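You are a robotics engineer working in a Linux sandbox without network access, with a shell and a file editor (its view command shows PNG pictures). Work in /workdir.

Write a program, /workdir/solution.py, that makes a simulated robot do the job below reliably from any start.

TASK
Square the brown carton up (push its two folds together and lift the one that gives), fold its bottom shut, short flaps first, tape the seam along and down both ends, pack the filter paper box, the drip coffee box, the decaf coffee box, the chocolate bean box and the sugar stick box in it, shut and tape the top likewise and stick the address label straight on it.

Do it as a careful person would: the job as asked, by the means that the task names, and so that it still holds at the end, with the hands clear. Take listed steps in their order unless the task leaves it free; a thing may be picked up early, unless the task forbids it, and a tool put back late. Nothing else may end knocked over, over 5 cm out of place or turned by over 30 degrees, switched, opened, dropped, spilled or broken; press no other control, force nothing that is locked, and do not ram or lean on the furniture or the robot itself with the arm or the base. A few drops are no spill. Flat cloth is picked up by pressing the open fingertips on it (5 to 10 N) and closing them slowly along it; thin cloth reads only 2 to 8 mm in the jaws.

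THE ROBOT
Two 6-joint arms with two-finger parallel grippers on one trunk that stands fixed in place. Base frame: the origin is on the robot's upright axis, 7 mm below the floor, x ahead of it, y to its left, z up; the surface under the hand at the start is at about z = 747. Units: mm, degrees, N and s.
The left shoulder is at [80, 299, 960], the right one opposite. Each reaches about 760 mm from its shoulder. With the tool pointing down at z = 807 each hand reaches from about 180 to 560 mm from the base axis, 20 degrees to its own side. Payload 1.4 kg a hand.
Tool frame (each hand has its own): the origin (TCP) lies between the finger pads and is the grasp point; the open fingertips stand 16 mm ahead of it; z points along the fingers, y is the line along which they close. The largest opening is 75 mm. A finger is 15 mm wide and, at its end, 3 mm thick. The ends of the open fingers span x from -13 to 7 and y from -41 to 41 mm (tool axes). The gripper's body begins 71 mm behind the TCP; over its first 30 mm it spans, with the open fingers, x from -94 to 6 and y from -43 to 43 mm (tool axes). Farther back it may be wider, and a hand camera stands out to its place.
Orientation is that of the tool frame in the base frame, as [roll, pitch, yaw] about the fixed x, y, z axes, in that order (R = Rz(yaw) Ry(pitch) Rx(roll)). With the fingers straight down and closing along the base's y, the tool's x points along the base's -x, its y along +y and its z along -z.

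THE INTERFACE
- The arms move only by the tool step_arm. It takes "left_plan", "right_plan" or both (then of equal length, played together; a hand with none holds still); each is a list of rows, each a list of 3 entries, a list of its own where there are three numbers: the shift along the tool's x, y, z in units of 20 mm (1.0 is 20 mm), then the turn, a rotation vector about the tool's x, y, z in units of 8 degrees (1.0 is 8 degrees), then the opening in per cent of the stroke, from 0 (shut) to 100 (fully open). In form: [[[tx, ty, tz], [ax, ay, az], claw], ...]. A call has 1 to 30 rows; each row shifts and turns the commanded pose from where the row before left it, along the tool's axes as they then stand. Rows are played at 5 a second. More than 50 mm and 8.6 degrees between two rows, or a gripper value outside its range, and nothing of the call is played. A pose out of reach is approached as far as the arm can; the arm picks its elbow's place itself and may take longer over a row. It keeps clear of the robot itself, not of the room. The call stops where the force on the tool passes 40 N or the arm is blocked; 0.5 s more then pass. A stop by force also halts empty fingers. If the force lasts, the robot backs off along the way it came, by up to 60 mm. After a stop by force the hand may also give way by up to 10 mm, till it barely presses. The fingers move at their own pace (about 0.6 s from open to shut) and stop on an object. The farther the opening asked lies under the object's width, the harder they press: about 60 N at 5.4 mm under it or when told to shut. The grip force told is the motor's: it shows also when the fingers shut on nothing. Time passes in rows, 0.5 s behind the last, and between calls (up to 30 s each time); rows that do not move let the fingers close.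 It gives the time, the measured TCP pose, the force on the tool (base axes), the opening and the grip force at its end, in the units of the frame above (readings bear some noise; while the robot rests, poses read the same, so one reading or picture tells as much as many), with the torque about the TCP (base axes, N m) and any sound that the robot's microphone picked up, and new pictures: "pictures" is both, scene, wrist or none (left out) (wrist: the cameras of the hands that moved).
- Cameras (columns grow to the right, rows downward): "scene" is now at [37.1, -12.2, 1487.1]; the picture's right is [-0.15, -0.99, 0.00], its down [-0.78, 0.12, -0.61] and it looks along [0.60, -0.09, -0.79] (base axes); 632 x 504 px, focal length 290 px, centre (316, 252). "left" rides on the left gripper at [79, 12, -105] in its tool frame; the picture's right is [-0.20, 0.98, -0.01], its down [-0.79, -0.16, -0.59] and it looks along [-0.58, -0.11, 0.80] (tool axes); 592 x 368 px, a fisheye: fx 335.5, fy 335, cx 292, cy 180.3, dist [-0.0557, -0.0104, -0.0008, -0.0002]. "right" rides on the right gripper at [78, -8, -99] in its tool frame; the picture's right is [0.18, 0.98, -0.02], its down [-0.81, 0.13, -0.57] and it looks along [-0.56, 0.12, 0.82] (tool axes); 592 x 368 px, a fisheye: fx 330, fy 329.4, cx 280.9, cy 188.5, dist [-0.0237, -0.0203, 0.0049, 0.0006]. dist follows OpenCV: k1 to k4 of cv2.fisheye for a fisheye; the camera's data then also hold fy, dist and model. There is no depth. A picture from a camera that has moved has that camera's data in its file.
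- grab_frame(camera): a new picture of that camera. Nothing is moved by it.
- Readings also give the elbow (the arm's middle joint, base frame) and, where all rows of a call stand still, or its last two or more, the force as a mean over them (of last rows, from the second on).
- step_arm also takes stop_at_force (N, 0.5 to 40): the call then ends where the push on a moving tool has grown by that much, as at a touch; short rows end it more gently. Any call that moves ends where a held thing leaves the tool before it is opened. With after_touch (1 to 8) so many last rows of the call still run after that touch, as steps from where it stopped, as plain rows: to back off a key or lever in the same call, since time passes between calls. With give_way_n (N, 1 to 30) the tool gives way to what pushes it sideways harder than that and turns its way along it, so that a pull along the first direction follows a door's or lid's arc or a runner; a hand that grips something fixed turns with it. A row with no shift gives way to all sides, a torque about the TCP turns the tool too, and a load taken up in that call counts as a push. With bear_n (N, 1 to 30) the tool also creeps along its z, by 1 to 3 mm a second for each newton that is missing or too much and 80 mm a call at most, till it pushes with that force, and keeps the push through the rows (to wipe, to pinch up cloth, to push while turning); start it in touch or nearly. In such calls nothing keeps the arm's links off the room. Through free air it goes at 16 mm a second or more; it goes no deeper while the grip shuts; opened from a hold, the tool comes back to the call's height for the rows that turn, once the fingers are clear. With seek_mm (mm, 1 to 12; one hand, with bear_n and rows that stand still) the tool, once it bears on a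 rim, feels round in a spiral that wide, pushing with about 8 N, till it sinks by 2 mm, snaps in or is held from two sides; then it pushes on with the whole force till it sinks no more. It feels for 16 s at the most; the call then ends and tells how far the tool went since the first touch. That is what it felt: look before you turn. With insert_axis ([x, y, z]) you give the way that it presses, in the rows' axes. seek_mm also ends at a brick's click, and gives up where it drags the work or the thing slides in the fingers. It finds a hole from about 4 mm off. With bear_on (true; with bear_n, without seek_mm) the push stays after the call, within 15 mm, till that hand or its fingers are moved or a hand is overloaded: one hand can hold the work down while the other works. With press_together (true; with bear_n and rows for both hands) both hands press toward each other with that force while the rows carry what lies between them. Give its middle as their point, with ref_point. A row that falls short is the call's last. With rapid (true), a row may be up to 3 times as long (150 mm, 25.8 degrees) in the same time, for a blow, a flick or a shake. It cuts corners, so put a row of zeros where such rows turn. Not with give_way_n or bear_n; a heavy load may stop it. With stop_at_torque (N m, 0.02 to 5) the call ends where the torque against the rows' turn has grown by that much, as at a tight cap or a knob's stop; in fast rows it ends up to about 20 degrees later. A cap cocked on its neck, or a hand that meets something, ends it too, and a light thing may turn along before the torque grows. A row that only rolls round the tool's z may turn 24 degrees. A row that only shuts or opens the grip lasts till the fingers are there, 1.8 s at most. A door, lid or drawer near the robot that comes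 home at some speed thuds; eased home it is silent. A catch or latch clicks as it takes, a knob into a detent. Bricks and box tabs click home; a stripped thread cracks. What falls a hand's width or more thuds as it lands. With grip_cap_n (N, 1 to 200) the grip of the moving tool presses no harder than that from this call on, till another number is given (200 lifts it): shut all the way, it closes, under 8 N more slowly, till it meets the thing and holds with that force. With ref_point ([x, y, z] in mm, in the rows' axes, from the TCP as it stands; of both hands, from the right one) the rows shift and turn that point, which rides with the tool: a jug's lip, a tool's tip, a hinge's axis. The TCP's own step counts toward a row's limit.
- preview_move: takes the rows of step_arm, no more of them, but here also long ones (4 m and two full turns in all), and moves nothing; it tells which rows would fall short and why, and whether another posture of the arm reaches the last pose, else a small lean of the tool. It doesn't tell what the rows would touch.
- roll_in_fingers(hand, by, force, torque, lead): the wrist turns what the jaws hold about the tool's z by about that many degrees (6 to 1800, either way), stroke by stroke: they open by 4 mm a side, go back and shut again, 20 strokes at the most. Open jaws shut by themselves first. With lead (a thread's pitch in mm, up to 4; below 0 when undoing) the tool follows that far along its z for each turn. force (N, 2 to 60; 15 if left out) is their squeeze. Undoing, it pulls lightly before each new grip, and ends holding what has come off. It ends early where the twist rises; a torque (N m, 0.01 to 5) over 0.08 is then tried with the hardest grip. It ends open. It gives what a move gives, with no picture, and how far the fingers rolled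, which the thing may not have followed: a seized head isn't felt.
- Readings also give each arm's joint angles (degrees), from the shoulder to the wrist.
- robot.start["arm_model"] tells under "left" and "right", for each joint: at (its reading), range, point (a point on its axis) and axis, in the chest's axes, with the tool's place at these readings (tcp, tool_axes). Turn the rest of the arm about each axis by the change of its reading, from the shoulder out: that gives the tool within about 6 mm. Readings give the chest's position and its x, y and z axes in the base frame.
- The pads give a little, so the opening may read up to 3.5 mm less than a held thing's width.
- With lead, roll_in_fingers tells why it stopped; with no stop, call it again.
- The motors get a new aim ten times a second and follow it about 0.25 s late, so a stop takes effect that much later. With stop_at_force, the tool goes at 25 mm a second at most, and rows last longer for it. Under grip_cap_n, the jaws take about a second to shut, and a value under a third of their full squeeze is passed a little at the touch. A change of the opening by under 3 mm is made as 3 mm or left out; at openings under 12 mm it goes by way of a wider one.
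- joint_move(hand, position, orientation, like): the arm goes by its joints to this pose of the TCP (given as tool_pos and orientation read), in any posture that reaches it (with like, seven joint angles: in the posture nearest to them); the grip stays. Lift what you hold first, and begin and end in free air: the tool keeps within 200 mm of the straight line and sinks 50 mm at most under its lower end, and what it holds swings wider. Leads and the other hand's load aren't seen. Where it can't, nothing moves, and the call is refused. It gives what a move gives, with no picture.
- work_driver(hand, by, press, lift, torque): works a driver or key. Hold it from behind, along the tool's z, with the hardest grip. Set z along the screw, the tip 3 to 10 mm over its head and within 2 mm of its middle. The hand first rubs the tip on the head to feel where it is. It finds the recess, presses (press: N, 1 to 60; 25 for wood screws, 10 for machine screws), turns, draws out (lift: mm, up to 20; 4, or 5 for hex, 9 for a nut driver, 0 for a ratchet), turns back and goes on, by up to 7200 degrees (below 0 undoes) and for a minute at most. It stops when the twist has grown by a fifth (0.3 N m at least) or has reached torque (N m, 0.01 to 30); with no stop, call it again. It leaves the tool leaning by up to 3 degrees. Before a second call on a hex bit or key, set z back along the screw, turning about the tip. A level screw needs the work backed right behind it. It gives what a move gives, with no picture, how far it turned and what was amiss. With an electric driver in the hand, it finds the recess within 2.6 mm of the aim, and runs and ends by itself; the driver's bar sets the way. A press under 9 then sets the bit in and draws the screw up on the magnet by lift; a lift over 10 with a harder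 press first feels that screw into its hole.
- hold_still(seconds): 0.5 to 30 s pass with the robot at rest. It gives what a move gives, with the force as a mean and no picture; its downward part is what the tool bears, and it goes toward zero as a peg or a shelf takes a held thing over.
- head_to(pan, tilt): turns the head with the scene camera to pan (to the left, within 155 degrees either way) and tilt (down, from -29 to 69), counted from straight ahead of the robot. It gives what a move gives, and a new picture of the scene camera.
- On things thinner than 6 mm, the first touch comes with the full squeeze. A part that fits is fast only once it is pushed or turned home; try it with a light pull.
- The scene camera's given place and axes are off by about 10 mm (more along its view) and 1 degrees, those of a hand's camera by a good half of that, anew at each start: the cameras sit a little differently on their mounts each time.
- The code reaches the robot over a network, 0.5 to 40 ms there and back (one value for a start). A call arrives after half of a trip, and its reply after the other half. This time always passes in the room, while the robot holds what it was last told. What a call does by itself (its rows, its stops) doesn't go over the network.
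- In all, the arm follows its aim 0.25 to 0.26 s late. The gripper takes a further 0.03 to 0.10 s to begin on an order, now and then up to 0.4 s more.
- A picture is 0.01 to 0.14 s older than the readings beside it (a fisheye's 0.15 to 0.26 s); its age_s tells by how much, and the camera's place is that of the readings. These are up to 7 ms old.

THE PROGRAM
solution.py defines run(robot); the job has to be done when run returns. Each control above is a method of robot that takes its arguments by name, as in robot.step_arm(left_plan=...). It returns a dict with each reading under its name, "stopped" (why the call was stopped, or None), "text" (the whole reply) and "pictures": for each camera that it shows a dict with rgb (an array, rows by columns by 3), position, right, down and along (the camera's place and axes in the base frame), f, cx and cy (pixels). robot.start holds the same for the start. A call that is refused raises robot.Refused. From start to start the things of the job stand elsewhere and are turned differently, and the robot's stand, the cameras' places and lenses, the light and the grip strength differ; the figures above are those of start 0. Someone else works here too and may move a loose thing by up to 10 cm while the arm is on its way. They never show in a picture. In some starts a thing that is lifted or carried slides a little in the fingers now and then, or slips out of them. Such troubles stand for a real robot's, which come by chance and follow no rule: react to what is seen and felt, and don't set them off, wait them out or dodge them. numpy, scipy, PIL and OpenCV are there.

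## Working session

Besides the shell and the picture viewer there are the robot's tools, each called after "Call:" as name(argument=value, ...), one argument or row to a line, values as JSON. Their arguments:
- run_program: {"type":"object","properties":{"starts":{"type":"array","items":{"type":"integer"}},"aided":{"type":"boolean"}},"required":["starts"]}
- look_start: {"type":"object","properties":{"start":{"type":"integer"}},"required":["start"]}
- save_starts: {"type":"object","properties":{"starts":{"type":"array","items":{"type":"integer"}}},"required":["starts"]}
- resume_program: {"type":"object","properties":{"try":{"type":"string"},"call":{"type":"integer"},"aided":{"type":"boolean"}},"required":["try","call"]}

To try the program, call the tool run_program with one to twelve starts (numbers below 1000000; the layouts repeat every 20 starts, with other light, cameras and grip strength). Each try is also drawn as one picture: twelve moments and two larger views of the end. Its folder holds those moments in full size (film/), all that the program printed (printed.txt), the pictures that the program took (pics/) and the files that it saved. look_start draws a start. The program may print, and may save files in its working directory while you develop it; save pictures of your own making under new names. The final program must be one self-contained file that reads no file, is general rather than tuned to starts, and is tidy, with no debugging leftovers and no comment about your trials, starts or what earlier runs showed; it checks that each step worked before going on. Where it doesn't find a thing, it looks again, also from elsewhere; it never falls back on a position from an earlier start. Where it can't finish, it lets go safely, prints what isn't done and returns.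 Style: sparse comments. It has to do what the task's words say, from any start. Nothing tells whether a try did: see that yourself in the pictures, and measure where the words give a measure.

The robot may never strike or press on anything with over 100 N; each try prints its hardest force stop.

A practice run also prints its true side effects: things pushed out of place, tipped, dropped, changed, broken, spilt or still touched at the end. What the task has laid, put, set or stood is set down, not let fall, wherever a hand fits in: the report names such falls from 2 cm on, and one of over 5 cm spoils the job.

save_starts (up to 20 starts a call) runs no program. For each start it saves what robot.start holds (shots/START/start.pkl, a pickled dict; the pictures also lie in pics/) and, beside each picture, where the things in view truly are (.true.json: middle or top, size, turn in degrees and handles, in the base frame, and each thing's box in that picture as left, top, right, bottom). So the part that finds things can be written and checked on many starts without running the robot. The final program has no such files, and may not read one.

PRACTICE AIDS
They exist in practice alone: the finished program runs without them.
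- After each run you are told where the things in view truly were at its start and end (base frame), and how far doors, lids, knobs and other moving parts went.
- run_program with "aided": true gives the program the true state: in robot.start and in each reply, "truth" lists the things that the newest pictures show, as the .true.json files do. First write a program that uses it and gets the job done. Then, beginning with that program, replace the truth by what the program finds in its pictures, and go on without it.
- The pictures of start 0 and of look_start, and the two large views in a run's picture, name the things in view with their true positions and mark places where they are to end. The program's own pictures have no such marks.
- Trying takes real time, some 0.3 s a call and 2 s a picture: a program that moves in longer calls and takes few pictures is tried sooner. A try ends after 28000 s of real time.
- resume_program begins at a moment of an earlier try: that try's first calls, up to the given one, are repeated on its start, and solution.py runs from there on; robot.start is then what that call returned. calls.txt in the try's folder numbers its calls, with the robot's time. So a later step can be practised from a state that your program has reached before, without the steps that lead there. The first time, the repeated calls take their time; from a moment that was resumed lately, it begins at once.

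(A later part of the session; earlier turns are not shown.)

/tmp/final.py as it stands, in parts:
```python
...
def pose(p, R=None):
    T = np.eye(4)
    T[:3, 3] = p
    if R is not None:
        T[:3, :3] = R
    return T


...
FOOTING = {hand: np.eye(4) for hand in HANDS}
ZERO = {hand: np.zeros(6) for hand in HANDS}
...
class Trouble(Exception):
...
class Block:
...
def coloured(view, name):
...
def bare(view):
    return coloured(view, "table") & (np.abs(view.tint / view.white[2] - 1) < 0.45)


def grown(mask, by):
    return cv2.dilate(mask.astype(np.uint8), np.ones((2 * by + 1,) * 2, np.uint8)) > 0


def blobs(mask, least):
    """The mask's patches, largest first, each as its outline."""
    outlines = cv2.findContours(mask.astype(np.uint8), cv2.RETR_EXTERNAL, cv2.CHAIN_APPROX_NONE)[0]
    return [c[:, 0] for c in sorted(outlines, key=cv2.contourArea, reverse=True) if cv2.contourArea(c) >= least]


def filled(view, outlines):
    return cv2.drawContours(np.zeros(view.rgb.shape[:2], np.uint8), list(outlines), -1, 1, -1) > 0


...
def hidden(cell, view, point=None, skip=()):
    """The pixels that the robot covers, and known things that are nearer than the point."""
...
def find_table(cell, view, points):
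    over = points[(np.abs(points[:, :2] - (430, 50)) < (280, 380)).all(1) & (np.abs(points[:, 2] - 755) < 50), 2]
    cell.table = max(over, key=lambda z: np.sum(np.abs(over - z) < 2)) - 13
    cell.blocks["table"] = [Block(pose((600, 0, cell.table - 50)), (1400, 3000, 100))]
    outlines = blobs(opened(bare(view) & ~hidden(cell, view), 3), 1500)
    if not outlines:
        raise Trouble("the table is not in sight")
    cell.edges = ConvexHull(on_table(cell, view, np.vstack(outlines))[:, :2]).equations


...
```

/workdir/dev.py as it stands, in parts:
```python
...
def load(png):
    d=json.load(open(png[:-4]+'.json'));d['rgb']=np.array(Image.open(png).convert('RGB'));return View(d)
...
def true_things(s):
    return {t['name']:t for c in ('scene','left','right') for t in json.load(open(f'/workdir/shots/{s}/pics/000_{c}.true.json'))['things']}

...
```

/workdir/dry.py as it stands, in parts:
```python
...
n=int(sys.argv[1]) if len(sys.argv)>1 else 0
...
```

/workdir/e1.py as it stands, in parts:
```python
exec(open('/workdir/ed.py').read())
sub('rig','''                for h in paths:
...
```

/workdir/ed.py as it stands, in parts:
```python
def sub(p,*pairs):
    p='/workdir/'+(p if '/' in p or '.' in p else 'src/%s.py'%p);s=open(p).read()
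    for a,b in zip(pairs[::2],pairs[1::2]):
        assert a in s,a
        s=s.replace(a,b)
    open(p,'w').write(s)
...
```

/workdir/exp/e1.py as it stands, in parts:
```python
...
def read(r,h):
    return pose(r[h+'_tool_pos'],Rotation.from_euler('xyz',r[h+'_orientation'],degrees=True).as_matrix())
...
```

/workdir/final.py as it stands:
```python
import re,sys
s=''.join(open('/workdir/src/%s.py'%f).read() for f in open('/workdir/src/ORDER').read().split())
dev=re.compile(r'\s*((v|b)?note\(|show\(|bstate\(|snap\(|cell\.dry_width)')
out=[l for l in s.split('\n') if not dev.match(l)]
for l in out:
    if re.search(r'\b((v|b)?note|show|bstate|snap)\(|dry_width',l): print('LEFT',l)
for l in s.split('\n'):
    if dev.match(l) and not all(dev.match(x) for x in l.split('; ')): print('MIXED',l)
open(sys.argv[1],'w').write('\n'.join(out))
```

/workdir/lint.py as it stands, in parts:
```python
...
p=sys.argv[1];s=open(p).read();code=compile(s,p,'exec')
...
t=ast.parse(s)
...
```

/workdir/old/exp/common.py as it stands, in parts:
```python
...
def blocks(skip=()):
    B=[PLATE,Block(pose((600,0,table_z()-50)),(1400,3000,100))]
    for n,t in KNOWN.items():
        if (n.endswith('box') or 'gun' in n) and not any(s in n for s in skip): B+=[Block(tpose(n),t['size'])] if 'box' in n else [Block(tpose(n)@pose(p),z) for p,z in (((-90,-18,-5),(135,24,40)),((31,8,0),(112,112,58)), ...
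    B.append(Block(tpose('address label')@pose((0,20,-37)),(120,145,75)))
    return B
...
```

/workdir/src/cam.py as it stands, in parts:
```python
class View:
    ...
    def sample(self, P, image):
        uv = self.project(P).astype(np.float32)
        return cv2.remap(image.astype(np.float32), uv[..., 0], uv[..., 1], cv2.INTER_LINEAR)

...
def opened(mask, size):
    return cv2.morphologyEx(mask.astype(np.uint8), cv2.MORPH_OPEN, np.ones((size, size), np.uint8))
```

View /workdir/v/a.png

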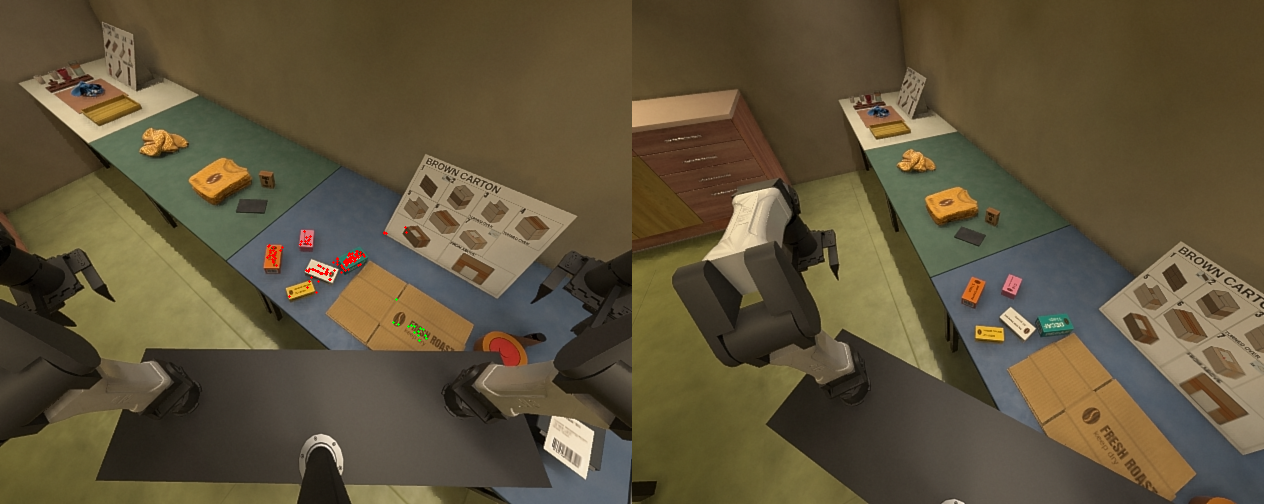

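```bash
cd /workdir && grep -n "def sample" -A6 src/cam.py; python3 - <<'E'
exec(open('/workdir/ed.py').read())
sub('see','''    over = points[(np.abs(points[:, :2] - (430, 50)) < (280, 380)).all(1) & (np.abs(points[:, 2] - 755) < 50), 2]
    cell.table = max(over, key=lambda z: np.sum(np.abs(over - z) < 2)) - 13
    cell.blocks["table"] = [Block(pose((600, 0, cell.table - 50)), (1400, 3000, 100))]
    outlines = blobs(opened(bare(view) & ~hidden(cell, view), 3), 1500)
    if not outlines:
        raise Trouble("the table is not in sight")
''','''    """Its height is taken from the surveyed points that lie on the flat carton."""
    card = grown(opened(filled(view, blobs(opened(coloured(view, "carton"), 3), 500)), 9), 2)
    points = points[(np.abs(points - (430, 50, 755)) < (280, 380, 50)).all(1)]
    over = [p[2] for p in points if view.sample(p[None, None], card.astype(np.float32)) > 0.5]
    outlines = blobs(opened(bare(view) & ~hidden(cell, view), 3), 1500)
    if not outlines or not over:
        raise Trouble("the table with the carton is not in sight")
    cell.table = max(over, key=lambda z: np.sum(np.abs(over - z) < 2)) - 13
    cell.blocks["table"] = [Block(pose((600, 0, cell.table - 50)), (1400, 3000, 100))]
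''')
E
cat > t.py <<'E'
exec(open('/workdir/replay.py').read())
vnote=note=lambda *a:None
out=[]
for f in sorted(glob.glob('/tmp/pt_*')):
    c,Z,F,points,view,_=pickle.load(open(f,'rb'));s=int(f[-7:-4]);K=true_things(s);ZERO.update(Z);FOOTING.update(F)
    find_table(c,view,points);out.append(round(c.table-min(t['foot_top_z'][0] for n,t in K.items() if n.endswith('box')),1))
print(np.array(out))
S=[(int(d[6:]),pickle.load(open(d+'/start.pkl','rb'))) for d in glob.glob('shots/*')]
print(len(S),sorted(s for s,st in S if max(st['left_joint angles'][3],st['right_joint angles'][3])>150))
E
python3 t.py; python3 final.py solution.py; python3 lint.py solution.py all; cp solution.py old/solution_113.py; rm -rf old/src_113; cp -r src old/src_113; pgrep -f dry.py | wc -l
```

```text
38:    def sample(self, P, image):
39-        uv = self.project(P).astype(np.float32)
40-        return cv2.remap(image.astype(np.float32), uv[..., 0], uv[..., 1], cv2.INTER_LINEAR)
41-
42-    def cover(self, parts, grow=0):
43-        """The pixels that these convex parts cover."""
44-        mask = np.zeros(self.rgb.shape[:2], np.uint8)
[-1.1  2.7 -2.   1.1  0.1  1.7 -1.   0.5 -0.   1.8  0.9 -0.9  1.5 -0.3  3.5  0.3 -0.4  1.8  1.7 -0.4]
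183 [61, 341, 501, 841, 861]
unused ['run']
0
```

```bash
cd /workdir && cmp solution.py old/solution_113.py && python3 lint.py solution.py all; wc solution.py; grep -n "open(\|pickle\|truth\|imwrite\|\.save(" solution.py | head
```

```text
unused ['run']
  2928  17503 135009 solution.py
```

Call:
run_program(
  starts=[888,889,890,891,892,893,894,895,896,897,898,899],
)

```text
start 888: the program ran to its end; ended at 1831 s after 897 calls; force stops 0; side effects: none; picture: runs/114_start888/film.png
truly, at the start (base frame, mm): filter paper box middle [658.0, 33.0, 750.0], turned 79.0 degrees; brown carton inside top [457.0, 193.0, 814.0], turned -115.0 degrees; drip coffee box middle [444.0, 505.0, 756.0], turned -165.0 degrees; decaf coffee box middle [719.0, 417.0, 756.0], turned -49.0 degrees; chocolate bean box middle [692.0, 243.0, 753.0], turned 107.0 degrees; sugar stick box middle [383.0, 409.0, 751.0], turned 69.0 degrees; address label middle [369.0, -383.0, 811.0], turned -115.0 degrees; label feeder middle [399.0, -397.0, 773.0], turned -115.0 degrees; brown carton left bottom flap middle [435.0, 242.0, 744.0], turned to 0.0 degrees (shut 90.0, open 0.0); red tape gun middle [465.0, -218.0, 765.0], turned -16.0 degrees; brown carton front bottom flap middle [417.0, 211.0, 738.0], turned to 0.0 degrees (shut 90.0, open 0.0); brown carton left wall middle [512.0, 206.0, 744.0], turned to 2.0 degrees (shut 90.0, open 0.0); brown carton back bottom flap middle [354.0, 75.0, 747.0], turned to 0.0 degrees (shut 90.0, open 0.0); roast sample tin middle [423.0, -702.0, 767.0], turned -92.0 degrees; brown carton right bottom flap middle [343.0, 42.0, 740.0], turned to -0.0 degrees (shut 90.0, open 0.0); brown carton left top flap middle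 [590.0, 170.0, 744.0], turned to 0.0 degrees (shut 90.0, open 0.0)
truly, at the end (base frame, mm): address label middle [452.0, 103.0, 841.0], turned -6.0 degrees; label feeder middle [399.0, -397.0, 773.0], turned -115.0 degrees; roast sample tin middle [423.0, -702.0, 767.0], turned -92.0 degrees; roast sample tin middle [421.0, -777.0, 767.0], turned -92.0 degrees; red tape gun middle [466.0, -218.0, 765.0], turned -14.0 degrees; riser knob middle [513.0, -701.0, 745.0], turned -92.0 degrees; brown carton left top flap middle [488.0, 181.0, 835.0], turned to 90.0 degrees (shut 90.0, open 0.0)
truly, parts that move: brown carton left bottom flap turns from 90 (shut) to 0 (open) degrees: 0 at the start, 0 to 165.4 on the way, 89.9 at the end; brown carton front bottom flap turns from 90 (shut) to 0 (open) degrees: 0 at the start, -4.7 to 90.6 on the way, 90.1 at the end; brown carton left wall turns from 90 (shut) to 0 (open) degrees: 2 at the start, 2 to 135 on the way, 91.1 at the end; brown carton back bottom flap turns from 90 (shut) to 0 (open) degrees: 0 at the start, -1.4 to 90.7 on the way, 90.1 at the end; brown carton right bottom flap turns from 90 (shut) to 0 (open) degrees: -0 at the start, -0 to 169 on the way, 89.7 at the end; brown carton left top flap turns from 90 (shut) to 0 (open) degrees: 0 at the start, 0 to 110 on the way, 90 at the end; brown carton right top flap turns from 90 (shut) to 0 (open) degrees: -0 at the start, -1.2 to 105.9 on the way, 90 at the end; brown carton back wall turns from 90 (shut) to 0 (open) degrees: 178 at the start, 45 to 178 on the way, 88.9 at the end
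Trouble: the tape does not take on the carton.
The carton is packed, taped and labelled.

start 889: the program ran to its end; ended at 1641 s after 815 calls; force stops 0; side effects: none; picture: runs/114_start889/film.png
truly, at the start (base frame, mm): brown carton middle [363.0, 143.0, 738.0], turned -99.0 degrees; filter paper box middle [401.0, 447.0, 750.0], turned -178.0 degrees; brown carton inside top [319.0, 150.0, 815.0], turned -99.0 degrees; drip coffee box middle [313.0, 530.0, 756.0], turned -75.0 degrees; decaf coffee box middle [257.0, 357.0, 756.0], turned -156.0 degrees; chocolate bean box middle [587.0, 394.0, 753.0], turned 56.0 degrees; sugar stick box middle [446.0, 344.0, 751.0], turned -65.0 degrees; address label middle [416.0, -350.0, 812.0], turned -72.0 degrees; brown carton back bottom flap middle [252.0, 9.0, 747.0], turned to 0.0 degrees (shut 90.0, open 0.0); brown carton back wall middle [340.0, -5.0, 747.0], turned to 178.0 degrees (shut 90.0, open 0.0); brown carton front bottom flap middle [276.0, 157.0, 738.0], turned to 0.0 degrees (shut 90.0, open 0.0); brown carton back top flap middle [427.0, -19.0, 747.0], turned to 0.0 degrees (shut 90.0, open 0.0); brown carton left bottom flap middle [285.0, 191.0, 745.0], turned to 0.0 degrees (shut 90.0, open 0.0); brown carton left wall middle [369.0, 178.0, 745.0], turned to 2.0 degrees (shut 90.0, open 0.0); brown carton front top flap middle [451.0, 129.0, 738.0], turned to 0.0 degrees (shut 90.0, open 0.0); brown carton left top flap middle [453.0, 164.0, 745.0], turned to 0.0 degrees (shut 90.0, open 0.0)
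truly, at the end (base frame, mm): address label middle [458.0, 97.0, 841.0], turned -3.0 degrees; roast sample tin middle [405.0, -665.0, 767.0], turned -87.0 degrees; label feeder middle [447.0, -340.0, 774.0], turned -72.0 degrees; roast sample tin middle [409.0, -740.0, 767.0], turned -87.0 degrees; riser knob middle [495.0, -656.0, 745.0], turned -87.0 degrees; slate coaster middle [311.0, 827.0, 740.0], turned -36.0 degrees; riser knob middle [498.0, -709.0, 745.0], turned -87.0 degrees; roast sample tin middle [413.0, -815.0, 767.0], turned -87.0 degrees
truly, parts that move: brown carton back bottom flap turns from 90 (shut) to 0 (open) degrees: 0 at the start, -1.7 to 90.6 on the way, 90.1 at the end; brown carton back wall turns from 90 (shut) to 0 (open) degrees: 178 at the start, 45 to 178 on the way, 88.9 at the end; brown carton front bottom flap turns from 90 (shut) to 0 (open) degrees: 0 at the start, -4.8 to 90.6 on the way, 90.1 at the end; brown carton back top flap turns from 90 (shut) to 0 (open) degrees: 0 at the start, 0 to 90.3 on the way, 90.3 at the end; brown carton left bottom flap turns from 90 (shut) to 0 (open) degrees: 0 at the start, 0 to 164.5 on the way, 89.9 at the end; brown carton left wall turns from 90 (shut) to 0 (open) degrees: 2 at the start, 2 to 107 on the way, 91.1 at the end; brown carton front top flap turns from 90 (shut) to 0 (open) degrees: 0 at the start, -0.1 to 90.3 on the way, 90.2 at the end; brown carton left top flap turns from 90 (shut) to 0 (open) degrees: 0 at the start, 0 to 110.4 on the way, 90 at the end
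Trouble: the left hand missed the filter paper box.
The carton is packed, taped and labelled.

start 890: the program ran to its end; ended at 1604 s after 794 calls; force stops 0; side effects: none; picture: runs/114_start890/film.png
truly, at the start (base frame, mm): brown carton middle [391.0, 27.0, 737.0], turned -94.0 degrees; filter paper box middle [277.0, 240.0, 750.0], turned 21.0 degrees; brown carton inside top [347.0, 30.0, 814.0], turned -94.0 degrees; drip coffee box middle [318.0, 398.0, 756.0], turned 101.0 degrees; decaf coffee box middle [520.0, 273.0, 756.0], turned -7.0 degrees; chocolate bean box middle [475.0, 165.0, 753.0], turned -22.0 degrees; sugar stick box middle [514.0, 363.0, 751.0], turned 55.0 degrees; address label middle [320.0, -512.0, 811.0], turned -88.0 degrees; brown carton back bottom flap middle [291.0, -116.0, 746.0], turned to 0.0 degrees (shut 90.0, open 0.0); brown carton back wall middle [380.0, -123.0, 746.0], turned to 178.0 degrees (shut 90.0, open 0.0); brown carton front bottom flap middle [303.0, 34.0, 737.0], turned to 0.0 degrees (shut 90.0, open 0.0); brown carton back top flap middle [469.0, -129.0, 746.0], turned to 0.0 degrees (shut 90.0, open 0.0); brown carton left bottom flap middle [309.0, 68.0, 744.0], turned to 0.0 degrees (shut 90.0, open 0.0); brown carton left wall middle [394.0, 62.0, 744.0], turned to 2.0 degrees (shut 90.0, open 0.0); brown carton front top flap middle [480.0, 20.0, 737.0], turned to 0.0 degrees (shut 90.0, open 0.0); red tape gun middle [348.0, -298.0, 765.0], turned -3.0 degrees
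truly, at the end (base frame, mm): address label middle [460.0, 97.0, 841.0], turned -5.0 degrees; label feeder middle [353.0, -510.0, 773.0], turned -88.0 degrees; red tape gun middle [378.0, -297.0, 765.0], turned 0.0 degrees; slate coaster middle [395.0, 657.0, 740.0], turned -47.0 degrees; roast sample tin middle [231.0, -794.0, 767.0], turned -96.0 degrees; riser knob middle [321.0, -800.0, 745.0], turned -96.0 degrees; riser post middle [404.0, -816.0, 797.0], turned -96.0 degrees; roast sample tin middle [223.0, -869.0, 767.0], turned -96.0 degrees; brown carton left top flap middle [492.0, 176.0, 835.0], turned to 90.0 degrees (shut 90.0, open 0.0)
truly, parts that move: brown carton back bottom flap turns from 90 (shut) to 0 (open) degrees: 0 at the start, -1.4 to 90.6 on the way, 90.1 at the end; brown carton back wall turns from 90 (shut) to 0 (open) degrees: 178 at the start, 47.1 to 178 on the way, 88.8 at the end; brown carton front bottom flap turns from 90 (shut) to 0 (open) degrees: 0 at the start, -5 to 90.6 on the way, 90.1 at the end; brown carton back top flap turns from 90 (shut) to 0 (open) degrees: 0 at the start, 0 to 90.3 on the way, 90.3 at the end; brown carton left bottom flap turns from 90 (shut) to 0 (open) degrees: 0 at the start, 0 to 165.9 on the way, 89.9 at the end; brown carton left wall turns from 90 (shut) to 0 (open) degrees: 2 at the start, 2 to 132.9 on the way, 91.2 at the end; brown carton front top flap turns from 90 (shut) to 0 (open) degrees: 0 at the start, -0.5 to 90.3 on the way, 90.2 at the end; brown carton left top flap turns from 90 (shut) to 0 (open) degrees: 0 at the start, 0 to 110.3 on the way, 90 at the end
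The carton is packed, taped and labelled.

start 891: the program ran to its end; ended at 1519 s after 758 calls; force stops 0; side effects: none; picture: runs/114_start891/film.png
truly, at the start (base frame, mm): brown carton middle [444.0, 29.0, 737.0], turned -73.0 degrees; filter paper box middle [346.0, 245.0, 749.0], turned -111.0 degrees; brown carton inside top [401.0, 16.0, 814.0], turned -73.0 degrees; drip coffee box middle [657.0, 179.0, 755.0], turned -15.0 degrees; decaf coffee box middle [597.0, 368.0, 755.0], turned -159.0 degrees; chocolate bean box middle [488.0, 391.0, 752.0], turned 97.0 degrees; sugar stick box middle [517.0, 215.0, 750.0], turned 179.0 degrees; address label middle [537.0, -470.0, 810.0], turned -102.0 degrees; brown carton front bottom flap middle [359.0, 3.0, 737.0], turned to 0.0 degrees (shut 90.0, open 0.0); brown carton left bottom flap middle [352.0, 37.0, 744.0], turned to 0.0 degrees (shut 90.0, open 0.0); brown carton back bottom flap middle [403.0, -141.0, 746.0], turned to 0.0 degrees (shut 90.0, open 0.0); brown carton left wall middle [434.0, 62.0, 744.0], turned to 2.0 degrees (shut 90.0, open 0.0); brown carton back wall middle [488.0, -114.0, 746.0], turned to 178.0 degrees (shut 90.0, open 0.0); brown carton left top flap middle [515.0, 87.0, 744.0], turned to 0.0 degrees (shut 90.0, open 0.0); brown carton front top flap middle [529.0, 55.0, 737.0], turned to 0.0 degrees (shut 90.0, open 0.0); brown carton back top flap middle [573.0, -88.0, 746.0], turned to 0.0 degrees (shut 90.0, open 0.0)
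truly, at the end (base frame, mm): address label middle [459.0, 97.0, 840.0], turned -2.0 degrees; slate coaster middle [421.0, 711.0, 739.0], turned -52.0 degrees; label feeder middle [570.0, -477.0, 773.0], turned -102.0 degrees; roast sample tin middle [396.0, -780.0, 766.0], turned -92.0 degrees; red tape gun middle [498.0, -285.0, 764.0], turned 6.0 degrees; brown carton left top flap middle [491.0, 178.0, 834.0], turned to 89.9 degrees (shut 90.0, open 0.0)
truly, parts that move: brown carton front bottom flap turns from 90 (shut) to 0 (open) degrees: 0 at the start, -6 to 90.6 on the way, 90 at the end; brown carton left bottom flap turns from 90 (shut) to 0 (open) degrees: 0 at the start, 0 to 163.2 on the way, 89.9 at the end; brown carton back bottom flap turns from 90 (shut) to 0 (open) degrees: 0 at the start, -1.4 to 90.7 on the way, 90 at the end; brown carton left wall turns from 90 (shut) to 0 (open) degrees: 2 at the start, 2 to 135 on the way, 91 at the end; brown carton back wall turns from 90 (shut) to 0 (open) degrees: 178 at the start, 45 to 178 on the way, 89 at the end; brown carton left top flap turns from 90 (shut) to 0 (open) degrees: 0 at the start, 0 to 111.9 on the way, 89.9 at the end; brown carton front top flap turns from 90 (shut) to 0 (open) degrees: 0 at the start, -0.5 to 90.3 on the way, 90.2 at the end; brown carton back top flap turns from 90 (shut) to 0 (open) degrees: 0 at the start, -0.8 to 90.3 on the way, 90.2 at the end
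The carton is packed, taped and labelled.

start 892: the program ran to its end; ended at 1184 s after 568 calls; force stops 0; side effects: none; picture: runs/114_start892/film.png
truly, at the start (base frame, mm): brown carton middle [280.0, 79.0, 732.0], turned -79.0 degrees; filter paper box middle [360.0, 432.0, 744.0], turned 28.0 degrees; brown carton inside top [236.0, 70.0, 809.0], turned -79.0 degrees; drip coffee box middle [377.0, 313.0, 750.0], turned -94.0 degrees; decaf coffee box middle [478.0, 166.0, 750.0], turned 111.0 degrees; chocolate bean box middle [286.0, 245.0, 747.0], turned -6.0 degrees; sugar stick box middle [580.0, 259.0, 745.0], turned -60.0 degrees; address label middle [305.0, -480.0, 805.0], turned -111.0 degrees; brown carton back wall middle [310.0, -68.0, 741.0], turned to 178.0 degrees (shut 90.0, open 0.0); brown carton back bottom flap middle [223.0, -86.0, 741.0], turned to 0.0 degrees (shut 90.0, open 0.0); brown carton front bottom flap middle [193.0, 61.0, 732.0], turned to 0.0 degrees (shut 90.0, open 0.0); brown carton left wall middle [273.0, 113.0, 739.0], turned to 2.0 degrees (shut 90.0, open 0.0); brown carton back top flap middle [397.0, -51.0, 741.0], turned to 0.0 degrees (shut 90.0, open 0.0); brown carton left bottom flap middle [190.0, 96.0, 739.0], turned to 0.0 degrees (shut 90.0, open 0.0); brown carton front top flap middle [367.0, 96.0, 732.0], turned to 0.0 degrees (shut 90.0, open 0.0); brown carton left top flap middle [356.0, 130.0, 739.0], turned to 0.0 degrees (shut 90.0, open 0.0)
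truly, at the end (base frame, mm): brown carton middle [539.0, 131.0, 783.0], turned -90.0 degrees; filter paper box middle [462.0, 183.0, 752.0], turned 90.0 degrees; decaf coffee box middle [835.0, 338.0, 750.0], turned 172.0 degrees; chocolate bean box middle [345.0, 455.0, 747.0], turned 179.0 degrees; sugar stick box middle [599.0, 390.0, 745.0], turned 36.0 degrees; address label middle [305.0, -480.0, 805.0], turned -111.0 degrees; label feeder middle [336.0, -492.0, 768.0], turned -111.0 degrees; brown carton left top flap middle [463.0, 247.0, 868.0], turned to -0.6 degrees (shut 90.0, open 0.0); red tape gun middle [388.0, -296.0, 759.0], turned -14.0 degrees; slate coaster middle [361.0, 719.0, 734.0], turned -28.0 degrees; roast sample tin middle [292.0, -781.0, 761.0], turned -94.0 degrees; brown carton back top flap middle [386.0, 138.0, 872.0], turned to 1.0 degrees (shut 90.0, open 0.0); brown carton left wall middle [463.0, 246.0, 783.0], turned to 92.4 degrees (shut 90.0, open 0.0); riser knob middle [382.0, -782.0, 739.0], turned -94.0 degrees; brown carton back wall middle [385.0, 138.0, 783.0], turned to 87.6 degrees (shut 90.0, open 0.0); roast sample tin middle [287.0, -856.0, 761.0], turned -94.0 degrees
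truly, parts that move: brown carton back wall turns from 90 (shut) to 0 (open) degrees: 178 at the start, 45 to 178 on the way, 87.6 at the end; brown carton back bottom flap turns from 90 (shut) to 0 (open) degrees: 0 at the start, -1.4 to 90.7 on the way, 90.3 at the end; brown carton front bottom flap turns from 90 (shut) to 0 (open) degrees: 0 at the start, -4 to 90.7 on the way, 90.4 at the end; brown carton left wall turns from 90 (shut) to 0 (open) degrees: 2 at the start, 2 to 109.5 on the way, 92.4 at the end; brown carton back top flap turns from 90 (shut) to 0 (open) degrees: 0 at the start, 0 to 1.3 on the way, 1 at the end; brown carton left bottom flap turns from 90 (shut) to 0 (open) degrees: 0 at the start, 0 to 166.5 on the way, 90.4 at the end; brown carton front top flap turns from 90 (shut) to 0 (open) degrees: 0 at the start, -0.4 to 2 on the way, -0.4 at the end; brown carton left top flap turns from 90 (shut) to 0 (open) degrees: 0 at the start, -0.7 to 0 on the way, -0.6 at the end
Trouble: stopped in row 10 (left hand): the held thing left the tool; the commanded pose is now the measured one.
Trouble: stopped in row 14 (left hand): the held thing left the tool; the commanded pose is now the measured one.
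Trouble: the decaf coffee box does not lie so that it can be packed.
Trouble: the decaf coffee box does not lie so that it can be packed.
Trouble: the decaf coffee box does not lie so that it can be packed.
Trouble: the decaf coffee box does not lie so that it can be packed.
Trouble: the decaf coffee box does not lie so that it can be packed.
Trouble: the decaf coffee box does not lie so that it can be packed.
Trouble: the decaf coffee box does not lie so that it can be packed.
Trouble: the decaf coffee box does not lie so that it can be packed.
Not done: pack the boxes, fold the top, tape the top, stick the label on.

start 893: the program ran to its end; ended at 1560 s after 772 calls; force stops 0; side effects: none; picture: runs/114_start893/film.png
truly, at the start (base frame, mm): brown carton middle [428.0, 175.0, 738.0], turned -72.0 degrees; filter paper box middle [425.0, 499.0, 751.0], turned -152.0 degrees; brown carton inside top [385.0, 161.0, 815.0], turned -72.0 degrees; drip coffee box middle [292.0, 434.0, 757.0], turned -10.0 degrees; decaf coffee box middle [433.0, 380.0, 757.0], turned 36.0 degrees; chocolate bean box middle [568.0, 323.0, 754.0], turned 143.0 degrees; sugar stick box middle [235.0, 265.0, 752.0], turned 68.0 degrees; address label middle [380.0, -372.0, 812.0], turned -72.0 degrees; brown carton back bottom flap middle [390.0, 5.0, 747.0], turned to 0.0 degrees (shut 90.0, open 0.0); brown carton front bottom flap middle [343.0, 148.0, 738.0], turned to 0.0 degrees (shut 90.0, open 0.0); brown carton left bottom flap middle [336.0, 182.0, 745.0], turned to 0.0 degrees (shut 90.0, open 0.0); brown carton back wall middle [474.0, 33.0, 747.0], turned to 178.0 degrees (shut 90.0, open 0.0); brown carton left wall middle [417.0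, 208.0, 745.0], turned to 2.0 degrees (shut 90.0, open 0.0); red tape gun middle [466.0, -186.0, 766.0], turned 15.0 degrees; brown carton back top flap middle [559.0, 60.0, 747.0], turned to 0.0 degrees (shut 90.0, open 0.0); brown carton front top flap middle [512.0, 203.0, 738.0], turned to 0.0 degrees (shut 90.0, open 0.0)
truly, at the end (base frame, mm): address label middle [457.0, 100.0, 841.0], turned -3.0 degrees; label feeder middle [412.0, -362.0, 774.0], turned -72.0 degrees; roast sample tin middle [416.0, -670.0, 768.0], turned -86.0 degrees; roast sample tin middle [421.0, -745.0, 768.0], turned -86.0 degrees; riser knob middle [506.0, -660.0, 746.0], turned -86.0 degrees; brown carton left top flap middle [488.0, 179.0, 836.0], turned to 89.9 degrees (shut 90.0, open 0.0); slate coaster middle [364.0, 815.0, 741.0], turned -13.0 degrees
truly, parts that move: brown carton back bottom flap turns from 90 (shut) to 0 (open) degrees: 0 at the start, -1.4 to 90.8 on the way, 89.9 at the end; brown carton front bottom flap turns from 90 (shut) to 0 (open) degrees: 0 at the start, -5.2 to 90.7 on the way, 90 at the end; brown carton left bottom flap turns from 90 (shut) to 0 (open) degrees: 0 at the start, 0 to 165.1 on the way, 89.9 at the end; brown carton back wall turns from 90 (shut) to 0 (open) degrees: 178 at the start, 45 to 178 on the way, 89 at the end; brown carton left wall turns from 90 (shut) to 0 (open) degrees: 2 at the start, 2 to 135 on the way, 91 at the end; brown carton back top flap turns from 90 (shut) to 0 (open) degrees: 0 at the start, 0 to 90.3 on the way, 90.3 at the end; brown carton front top flap turns from 90 (shut) to 0 (open) degrees: 0 at the start, -0.4 to 90.3 on the way, 90.2 at the end; brown carton left top flap turns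 from 90 (shut) to 0 (open) degrees: 0 at the start, 0 to 111.9 on the way, 89.9 at the end
Trouble: stopped in row 5 (left hand): the held thing left the tool; the commanded pose is now the measured one.
The carton is packed, taped and labelled.

start 894: the program ran to its end; ended at 783 s after 391 calls; force stops 0; side effects: mo carton front top is still touched; picture: runs/114_start894/film.png
truly, at the start (base frame, mm): brown carton middle [522.0, 123.0, 735.0], turned -91.0 degrees; filter paper box middle [623.0, 397.0, 748.0], turned -27.0 degrees; brown carton inside top [477.0, 124.0, 812.0], turned -91.0 degrees; drip coffee box middle [528.0, 298.0, 754.0], turned -19.0 degrees; decaf coffee box middle [510.0, 453.0, 754.0], turned -164.0 degrees; chocolate bean box middle [700.0, 188.0, 751.0], turned 25.0 degrees; sugar stick box middle [405.0, 401.0, 749.0], turned 147.0 degrees; address label middle [481.0, -361.0, 809.0], turned -91.0 degrees; brown carton back bottom flap middle [431.0, -25.0, 745.0], turned to 0.0 degrees (shut 90.0, open 0.0); brown carton left bottom flap middle [438.0, 160.0, 742.0], turned to 0.0 degrees (shut 90.0, open 0.0); brown carton front bottom flap middle [433.0, 125.0, 735.0], turned to 0.0 degrees (shut 90.0, open 0.0); brown carton left wall middle [523.0, 158.0, 742.0], turned to 2.0 degrees (shut 90.0, open 0.0); brown carton back wall middle [519.0, -27.0, 745.0], turned to 178.0 degrees (shut 90.0, open 0.0); brown carton left top flap middle [608.0, 157.0, 742.0], turned to 0.0 degrees (shut 90.0, open 0.0); brown carton back top flap middle [608.0, -28.0, 745.0], turned to 0.0 degrees (shut 90.0, open 0.0); brown carton front top flap middle [611.0, 122.0, 735.0], turned to 0.0 degrees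 (shut 90.0, open 0.0)
truly, at the end (base frame, mm): brown carton middle [256.0, 133.0, 883.0], turned -91.0 degrees; filter paper box middle [623.0, 397.0, 748.0], turned -27.0 degrees; brown carton inside top [341.0, 132.0, 856.0], turned -91.0 degrees; drip coffee box middle [446.0, 521.0, 754.0], turned 25.0 degrees; decaf coffee box middle [510.0, 453.0, 754.0], turned -164.0 degrees; chocolate bean box middle [503.0, 365.0, 751.0], turned 33.0 degrees; sugar stick box middle [405.0, 401.0, 749.0], turned 147.0 degrees; address label middle [481.0, -361.0, 809.0], turned -91.0 degrees; brown carton left wall middle [309.0, 247.0, 826.0], turned to 92.2 degrees (shut 90.0, open 0.0); brown carton left top flap middle [246.0, 248.0, 769.0], turned to -0.0 degrees (shut 90.0, open 0.0); brown carton front bottom flap middle [319.0, 132.0, 888.0], turned to 90.5 degrees (shut 90.0, open 0.0); brown carton front top flap middle [190.0, 134.0, 823.0], turned to 0.4 degrees (shut 90.0, open 0.0); label feeder middle [514.0, -362.0, 771.0], turned -91.0 degrees; roast sample tin middle [472.0, -700.0, 765.0], turned -91.0 degrees; brown carton back bottom flap middle [371.0, 137.0, 831.0], turned to 90.4 degrees (shut 90.0, open 0.0)
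truly, parts that move: brown carton back bottom flap turns from 90 (shut) to 0 (open) degrees: 0 at the start, -1.9 to 90.7 on the way, 90.4 at the end; brown carton left bottom flap turns from 90 (shut) to 0 (open) degrees: 0 at the start, 0 to 166.7 on the way, 97.1 at the end; brown carton front bottom flap turns from 90 (shut) to 0 (open) degrees: 0 at the start, -4.4 to 90.6 on the way, 90.5 at the end; brown carton left wall turns from 90 (shut) to 0 (open) degrees: 2 at the start, 2 to 135 on the way, 92.2 at the end; brown carton back wall turns from 90 (shut) to 0 (open) degrees: 178 at the start, 45 to 178 on the way, 87.8 at the end; brown carton left top flap turns from 90 (shut) to 0 (open) degrees: 0 at the start, 0 to 0 on the way, -0 at the end; brown carton back top flap turns from 90 (shut) to 0 (open) degrees: 0 at the start, -0.2 to 1.4 on the way, 0.2 at the end; brown carton front top flap turns from 90 (shut) to 0 (open) degrees: 0 at the start, -0.4 to 2 on the way, 0.4 at the end
Trouble: stopped in row 4 (left hand): the held thing left the tool; the commanded pose is now the measured one.
Trouble: the left hand cannot get at the carton's end.
Trouble: the left hand cannot get at the carton's end.
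Trouble: the left hand cannot get at the carton's end.
Trouble: the left hand cannot get at the carton's end.
Trouble: the left hand cannot get at the carton's end.
Trouble: the left hand cannot get at the carton's end.
Trouble: the left hand cannot get at the carton's end.
Trouble: the left hand cannot get at the carton's end.
Trouble: the left hand cannot get at the carton's end.
Not done: turn it top up, pack the boxes, fold the top, tape the top, stick the label on.

start 895: the program ran to its end; ended at 1655 s after 795 calls; force stops 0; side effects: none; picture: runs/114_start895/film.png
truly, at the start (base frame, mm): brown carton middle [404.0, 87.0, 737.0], turned -77.0 degrees; filter paper box middle [512.0, 452.0, 749.0], turned -61.0 degrees; brown carton inside top [360.0, 77.0, 814.0], turned -77.0 degrees; drip coffee box middle [732.0, 356.0, 755.0], turned -79.0 degrees; decaf coffee box middle [548.0, 263.0, 755.0], turned 20.0 degrees; chocolate bean box middle [644.0, 258.0, 752.0], turned 92.0 degrees; sugar stick box middle [351.0, 238.0, 750.0], turned 174.0 degrees; address label middle [441.0, -405.0, 810.0], turned -101.0 degrees; brown carton back bottom flap middle [351.0, -79.0, 746.0], turned to 0.0 degrees (shut 90.0, open 0.0); brown carton front bottom flap middle [317.0, 67.0, 737.0], turned to 0.0 degrees (shut 90.0, open 0.0); brown carton left bottom flap middle [313.0, 102.0, 743.0], turned to 0.0 degrees (shut 90.0, open 0.0); brown carton back wall middle [438.0, -59.0, 746.0], turned to 178.0 degrees (shut 90.0, open 0.0); brown carton left wall middle [396.0, 121.0, 743.0], turned to 2.0 degrees (shut 90.0, open 0.0); brown carton back top flap middle [524.0, -39.0, 746.0], turned to 0.0 degrees (shut 90.0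, open 0.0); brown carton left top flap middle [479.0, 140.0, 743.0], turned to 0.0 degrees (shut 90.0, open 0.0); brown carton front top flap middle [490.0, 107.0, 737.0], turned to 0.0 degrees (shut 90.0, open 0.0)
truly, at the end (base frame, mm): address label middle [462.0, 97.0, 840.0], turned -4.0 degrees; label feeder middle [474.0, -411.0, 773.0], turned -101.0 degrees; roast sample tin middle [452.0, -718.0, 766.0], turned -90.0 degrees
truly, parts that move: brown carton back bottom flap turns from 90 (shut) to 0 (open) degrees: 0 at the start, -1.4 to 90.6 on the way, 90.1 at the end; brown carton front bottom flap turns from 90 (shut) to 0 (open) degrees: 0 at the start, -4.1 to 90.6 on the way, 90.1 at the end; brown carton left bottom flap turns from 90 (shut) to 0 (open) degrees: 0 at the start, 0 to 166.7 on the way, 89.9 at the end; brown carton back wall turns from 90 (shut) to 0 (open) degrees: 178 at the start, 45 to 178 on the way, 88.9 at the end; brown carton left wall turns from 90 (shut) to 0 (open) degrees: 2 at the start, 2 to 135 on the way, 91.1 at the end; brown carton back top flap turns from 90 (shut) to 0 (open) degrees: 0 at the start, 0 to 90.3 on the way, 90.3 at the end; brown carton left top flap turns from 90 (shut) to 0 (open) degrees: 0 at the start, 0 to 110.1 on the way, 90 at the end; brown carton front top flap turns from 90 (shut) to 0 (open) degrees: 0 at the start, -0.2 to 90.3 on the way, 90.2 at the end
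The carton is packed, taped and labelled.

start 896: the program ran to its end; ended at 1601 s after 797 calls; force stops 0; side effects: none; picture: runs/114_start896/film.png
truly, at the start (base frame, mm): filter paper box middle [467.0, 252.0, 746.0], turned -142.0 degrees; brown carton inside top [470.0, 82.0, 811.0], turned -101.0 degrees; drip coffee box middle [695.0, 86.0, 752.0], turned -82.0 degrees; decaf coffee box middle [611.0, 336.0, 752.0], turned 14.0 degrees; chocolate bean box middle [472.0, 468.0, 749.0], turned -146.0 degrees; sugar stick box middle [672.0, 237.0, 747.0], turned 15.0 degrees; address label middle [592.0, -439.0, 807.0], turned -75.0 degrees; brown carton back bottom flap middle [399.0, -57.0, 743.0], turned to 0.0 degrees (shut 90.0, open 0.0); brown carton back wall middle [486.0, -73.0, 743.0], turned to 178.0 degrees (shut 90.0, open 0.0); brown carton left bottom flap middle [436.0, 124.0, 741.0], turned to 0.0 degrees (shut 90.0, open 0.0); brown carton front bottom flap middle [426.0, 90.0, 734.0], turned to 0.0 degrees (shut 90.0, open 0.0); brown carton left wall middle [520.0, 109.0, 741.0], turned to 2.0 degrees (shut 90.0, open 0.0); red tape gun middle [492.0, -253.0, 761.0], turned -7.0 degrees; brown carton back top flap middle [574.0, -90.0, 743.0], turned to 0.0 degrees (shut 90.0, open 0.0); brown carton front top flap middle [601.0, 58.0, 734.0], turned to 0.0 degrees (shut 90.0, open 0.0); brown carton left top flap middle [603.0, 93.0, 741.0], turned to 0.0 degrees (shut 90.0, open 0.0)
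truly, at the end (base frame, mm): address label middle [459.0, 98.0, 837.0], turned -3.0 degrees; roast sample tin middle [471.0, -737.0, 763.0], turned -90.0 degrees; red tape gun middle [499.0, -251.0, 761.0], turned -4.0 degrees
truly, parts that move: brown carton back bottom flap turns from 90 (shut) to 0 (open) degrees: 0 at the start, -1.7 to 90.7 on the way, 90 at the end; brown carton back wall turns from 90 (shut) to 0 (open) degrees: 178 at the start, 45 to 178 on the way, 88.9 at the end; brown carton left bottom flap turns from 90 (shut) to 0 (open) degrees: 0 at the start, 0 to 164.3 on the way, 89.9 at the end; brown carton front bottom flap turns from 90 (shut) to 0 (open) degrees: 0 at the start, -5 to 90.6 on the way, 90 at the end; brown carton left wall turns from 90 (shut) to 0 (open) degrees: 2 at the start, 2 to 116.6 on the way, 92.4 at the end; brown carton back top flap turns from 90 (shut) to 0 (open) degrees: 0 at the start, 0 to 90.3 on the way, 90.2 at the end; brown carton front top flap turns from 90 (shut) to 0 (open) degrees: 0 at the start, -0.1 to 90.3 on the way, 90.2 at the end; brown carton left top flap turns from 90 (shut) to 0 (open) degrees: 0 at the start, 0 to 110.8 on the way, 89.9 at the end
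The carton is packed, taped and labelled.

start 897: the program ran to its end; ended at 1608 s after 786 calls; force stops 0; side effects: none; picture: runs/114_start897/film.png
truly, at the start (base frame, mm): brown carton middle [359.0, 160.0, 746.0], turned -91.0 degrees; filter paper box middle [316.0, 493.0, 758.0], turned -42.0 degrees; brown carton inside top [314.0, 160.0, 823.0], turned -91.0 degrees; drip coffee box middle [563.0, 357.0, 764.0], turned -92.0 degrees; decaf coffee box middle [559.0, 493.0, 764.0], turned -62.0 degrees; chocolate bean box middle [406.0, 351.0, 761.0], turned 61.0 degrees; sugar stick box middle [265.0, 384.0, 759.0], turned 64.0 degrees; address label middle [473.0, -351.0, 820.0], turned -102.0 degrees; brown carton back bottom flap middle [269.0, 11.0, 755.0], turned to 0.0 degrees (shut 90.0, open 0.0); brown carton back wall middle [358.0, 10.0, 755.0], turned to 178.0 degrees (shut 90.0, open 0.0); brown carton front bottom flap middle [270.0, 160.0, 746.0], turned to 0.0 degrees (shut 90.0, open 0.0); brown carton back top flap middle [446.0, 9.0, 755.0], turned to 0.0 degrees (shut 90.0, open 0.0); brown carton left bottom flap middle [274.0, 196.0, 753.0], turned to 0.0 degrees (shut 90.0, open 0.0); brown carton left wall middle [359.0, 195.0, 753.0], turned to 2.0 degrees (shut 90.0, open 0.0); brown carton front top flap middle [448.0, 159.0, 746.0], turned to 0.0 degrees (shut 90.0, open 0.0); brown carton left top flap middle [444.0, 194.0, 753.0], turned to 0.0 degrees (shut 90.0, open 0.0)
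truly, at the end (base frame, mm): address label middle [464.0, 96.0, 850.0], turned -3.0 degrees; roast sample tin middle [384.0, -679.0, 775.0], turned -89.0 degrees; label feeder middle [505.0, -358.0, 782.0], turned -102.0 degrees; roast sample tin middle [386.0, -754.0, 775.0], turned -89.0 degrees; riser knob middle [474.0, -673.0, 753.0], turned -89.0 degrees; riser knob middle [475.0, -726.0, 753.0], turned -89.0 degrees; riser post middle [559.0, -678.0, 806.0], turned -89.0 degrees; roast sample tin middle [388.0, -829.0, 775.0], turned -89.0 degrees
truly, parts that move: brown carton back bottom flap turns from 90 (shut) to 0 (open) degrees: 0 at the start, -1.4 to 90.7 on the way, 90.1 at the end; brown carton back wall turns from 90 (shut) to 0 (open) degrees: 178 at the start, 45 to 178 on the way, 88.8 at the end; brown carton front bottom flap turns from 90 (shut) to 0 (open) degrees: 0 at the start, -3.9 to 90.7 on the way, 90.1 at the end; brown carton back top flap turns from 90 (shut) to 0 (open) degrees: 0 at the start, -0.3 to 90.3 on the way, 90.3 at the end; brown carton left bottom flap turns from 90 (shut) to 0 (open) degrees: 0 at the start, 0 to 166.5 on the way, 89.9 at the end; brown carton left wall turns from 90 (shut) to 0 (open) degrees: 2 at the start, 2 to 106.5 on the way, 91.2 at the end; brown carton front top flap turns from 90 (shut) to 0 (open) degrees: 0 at the start, -0.3 to 90.3 on the way, 90.2 at the end; brown carton left top flap turns from 90 (shut) to 0 (open) degrees: 0 at the start, 0 to 109.9 on the way, 90 at the end
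The carton is packed, taped and labelled.

start 898: the program ran to its end; ended at 1574 s after 774 calls; force stops 0; side effects: none; picture: runs/114_start898/film.png
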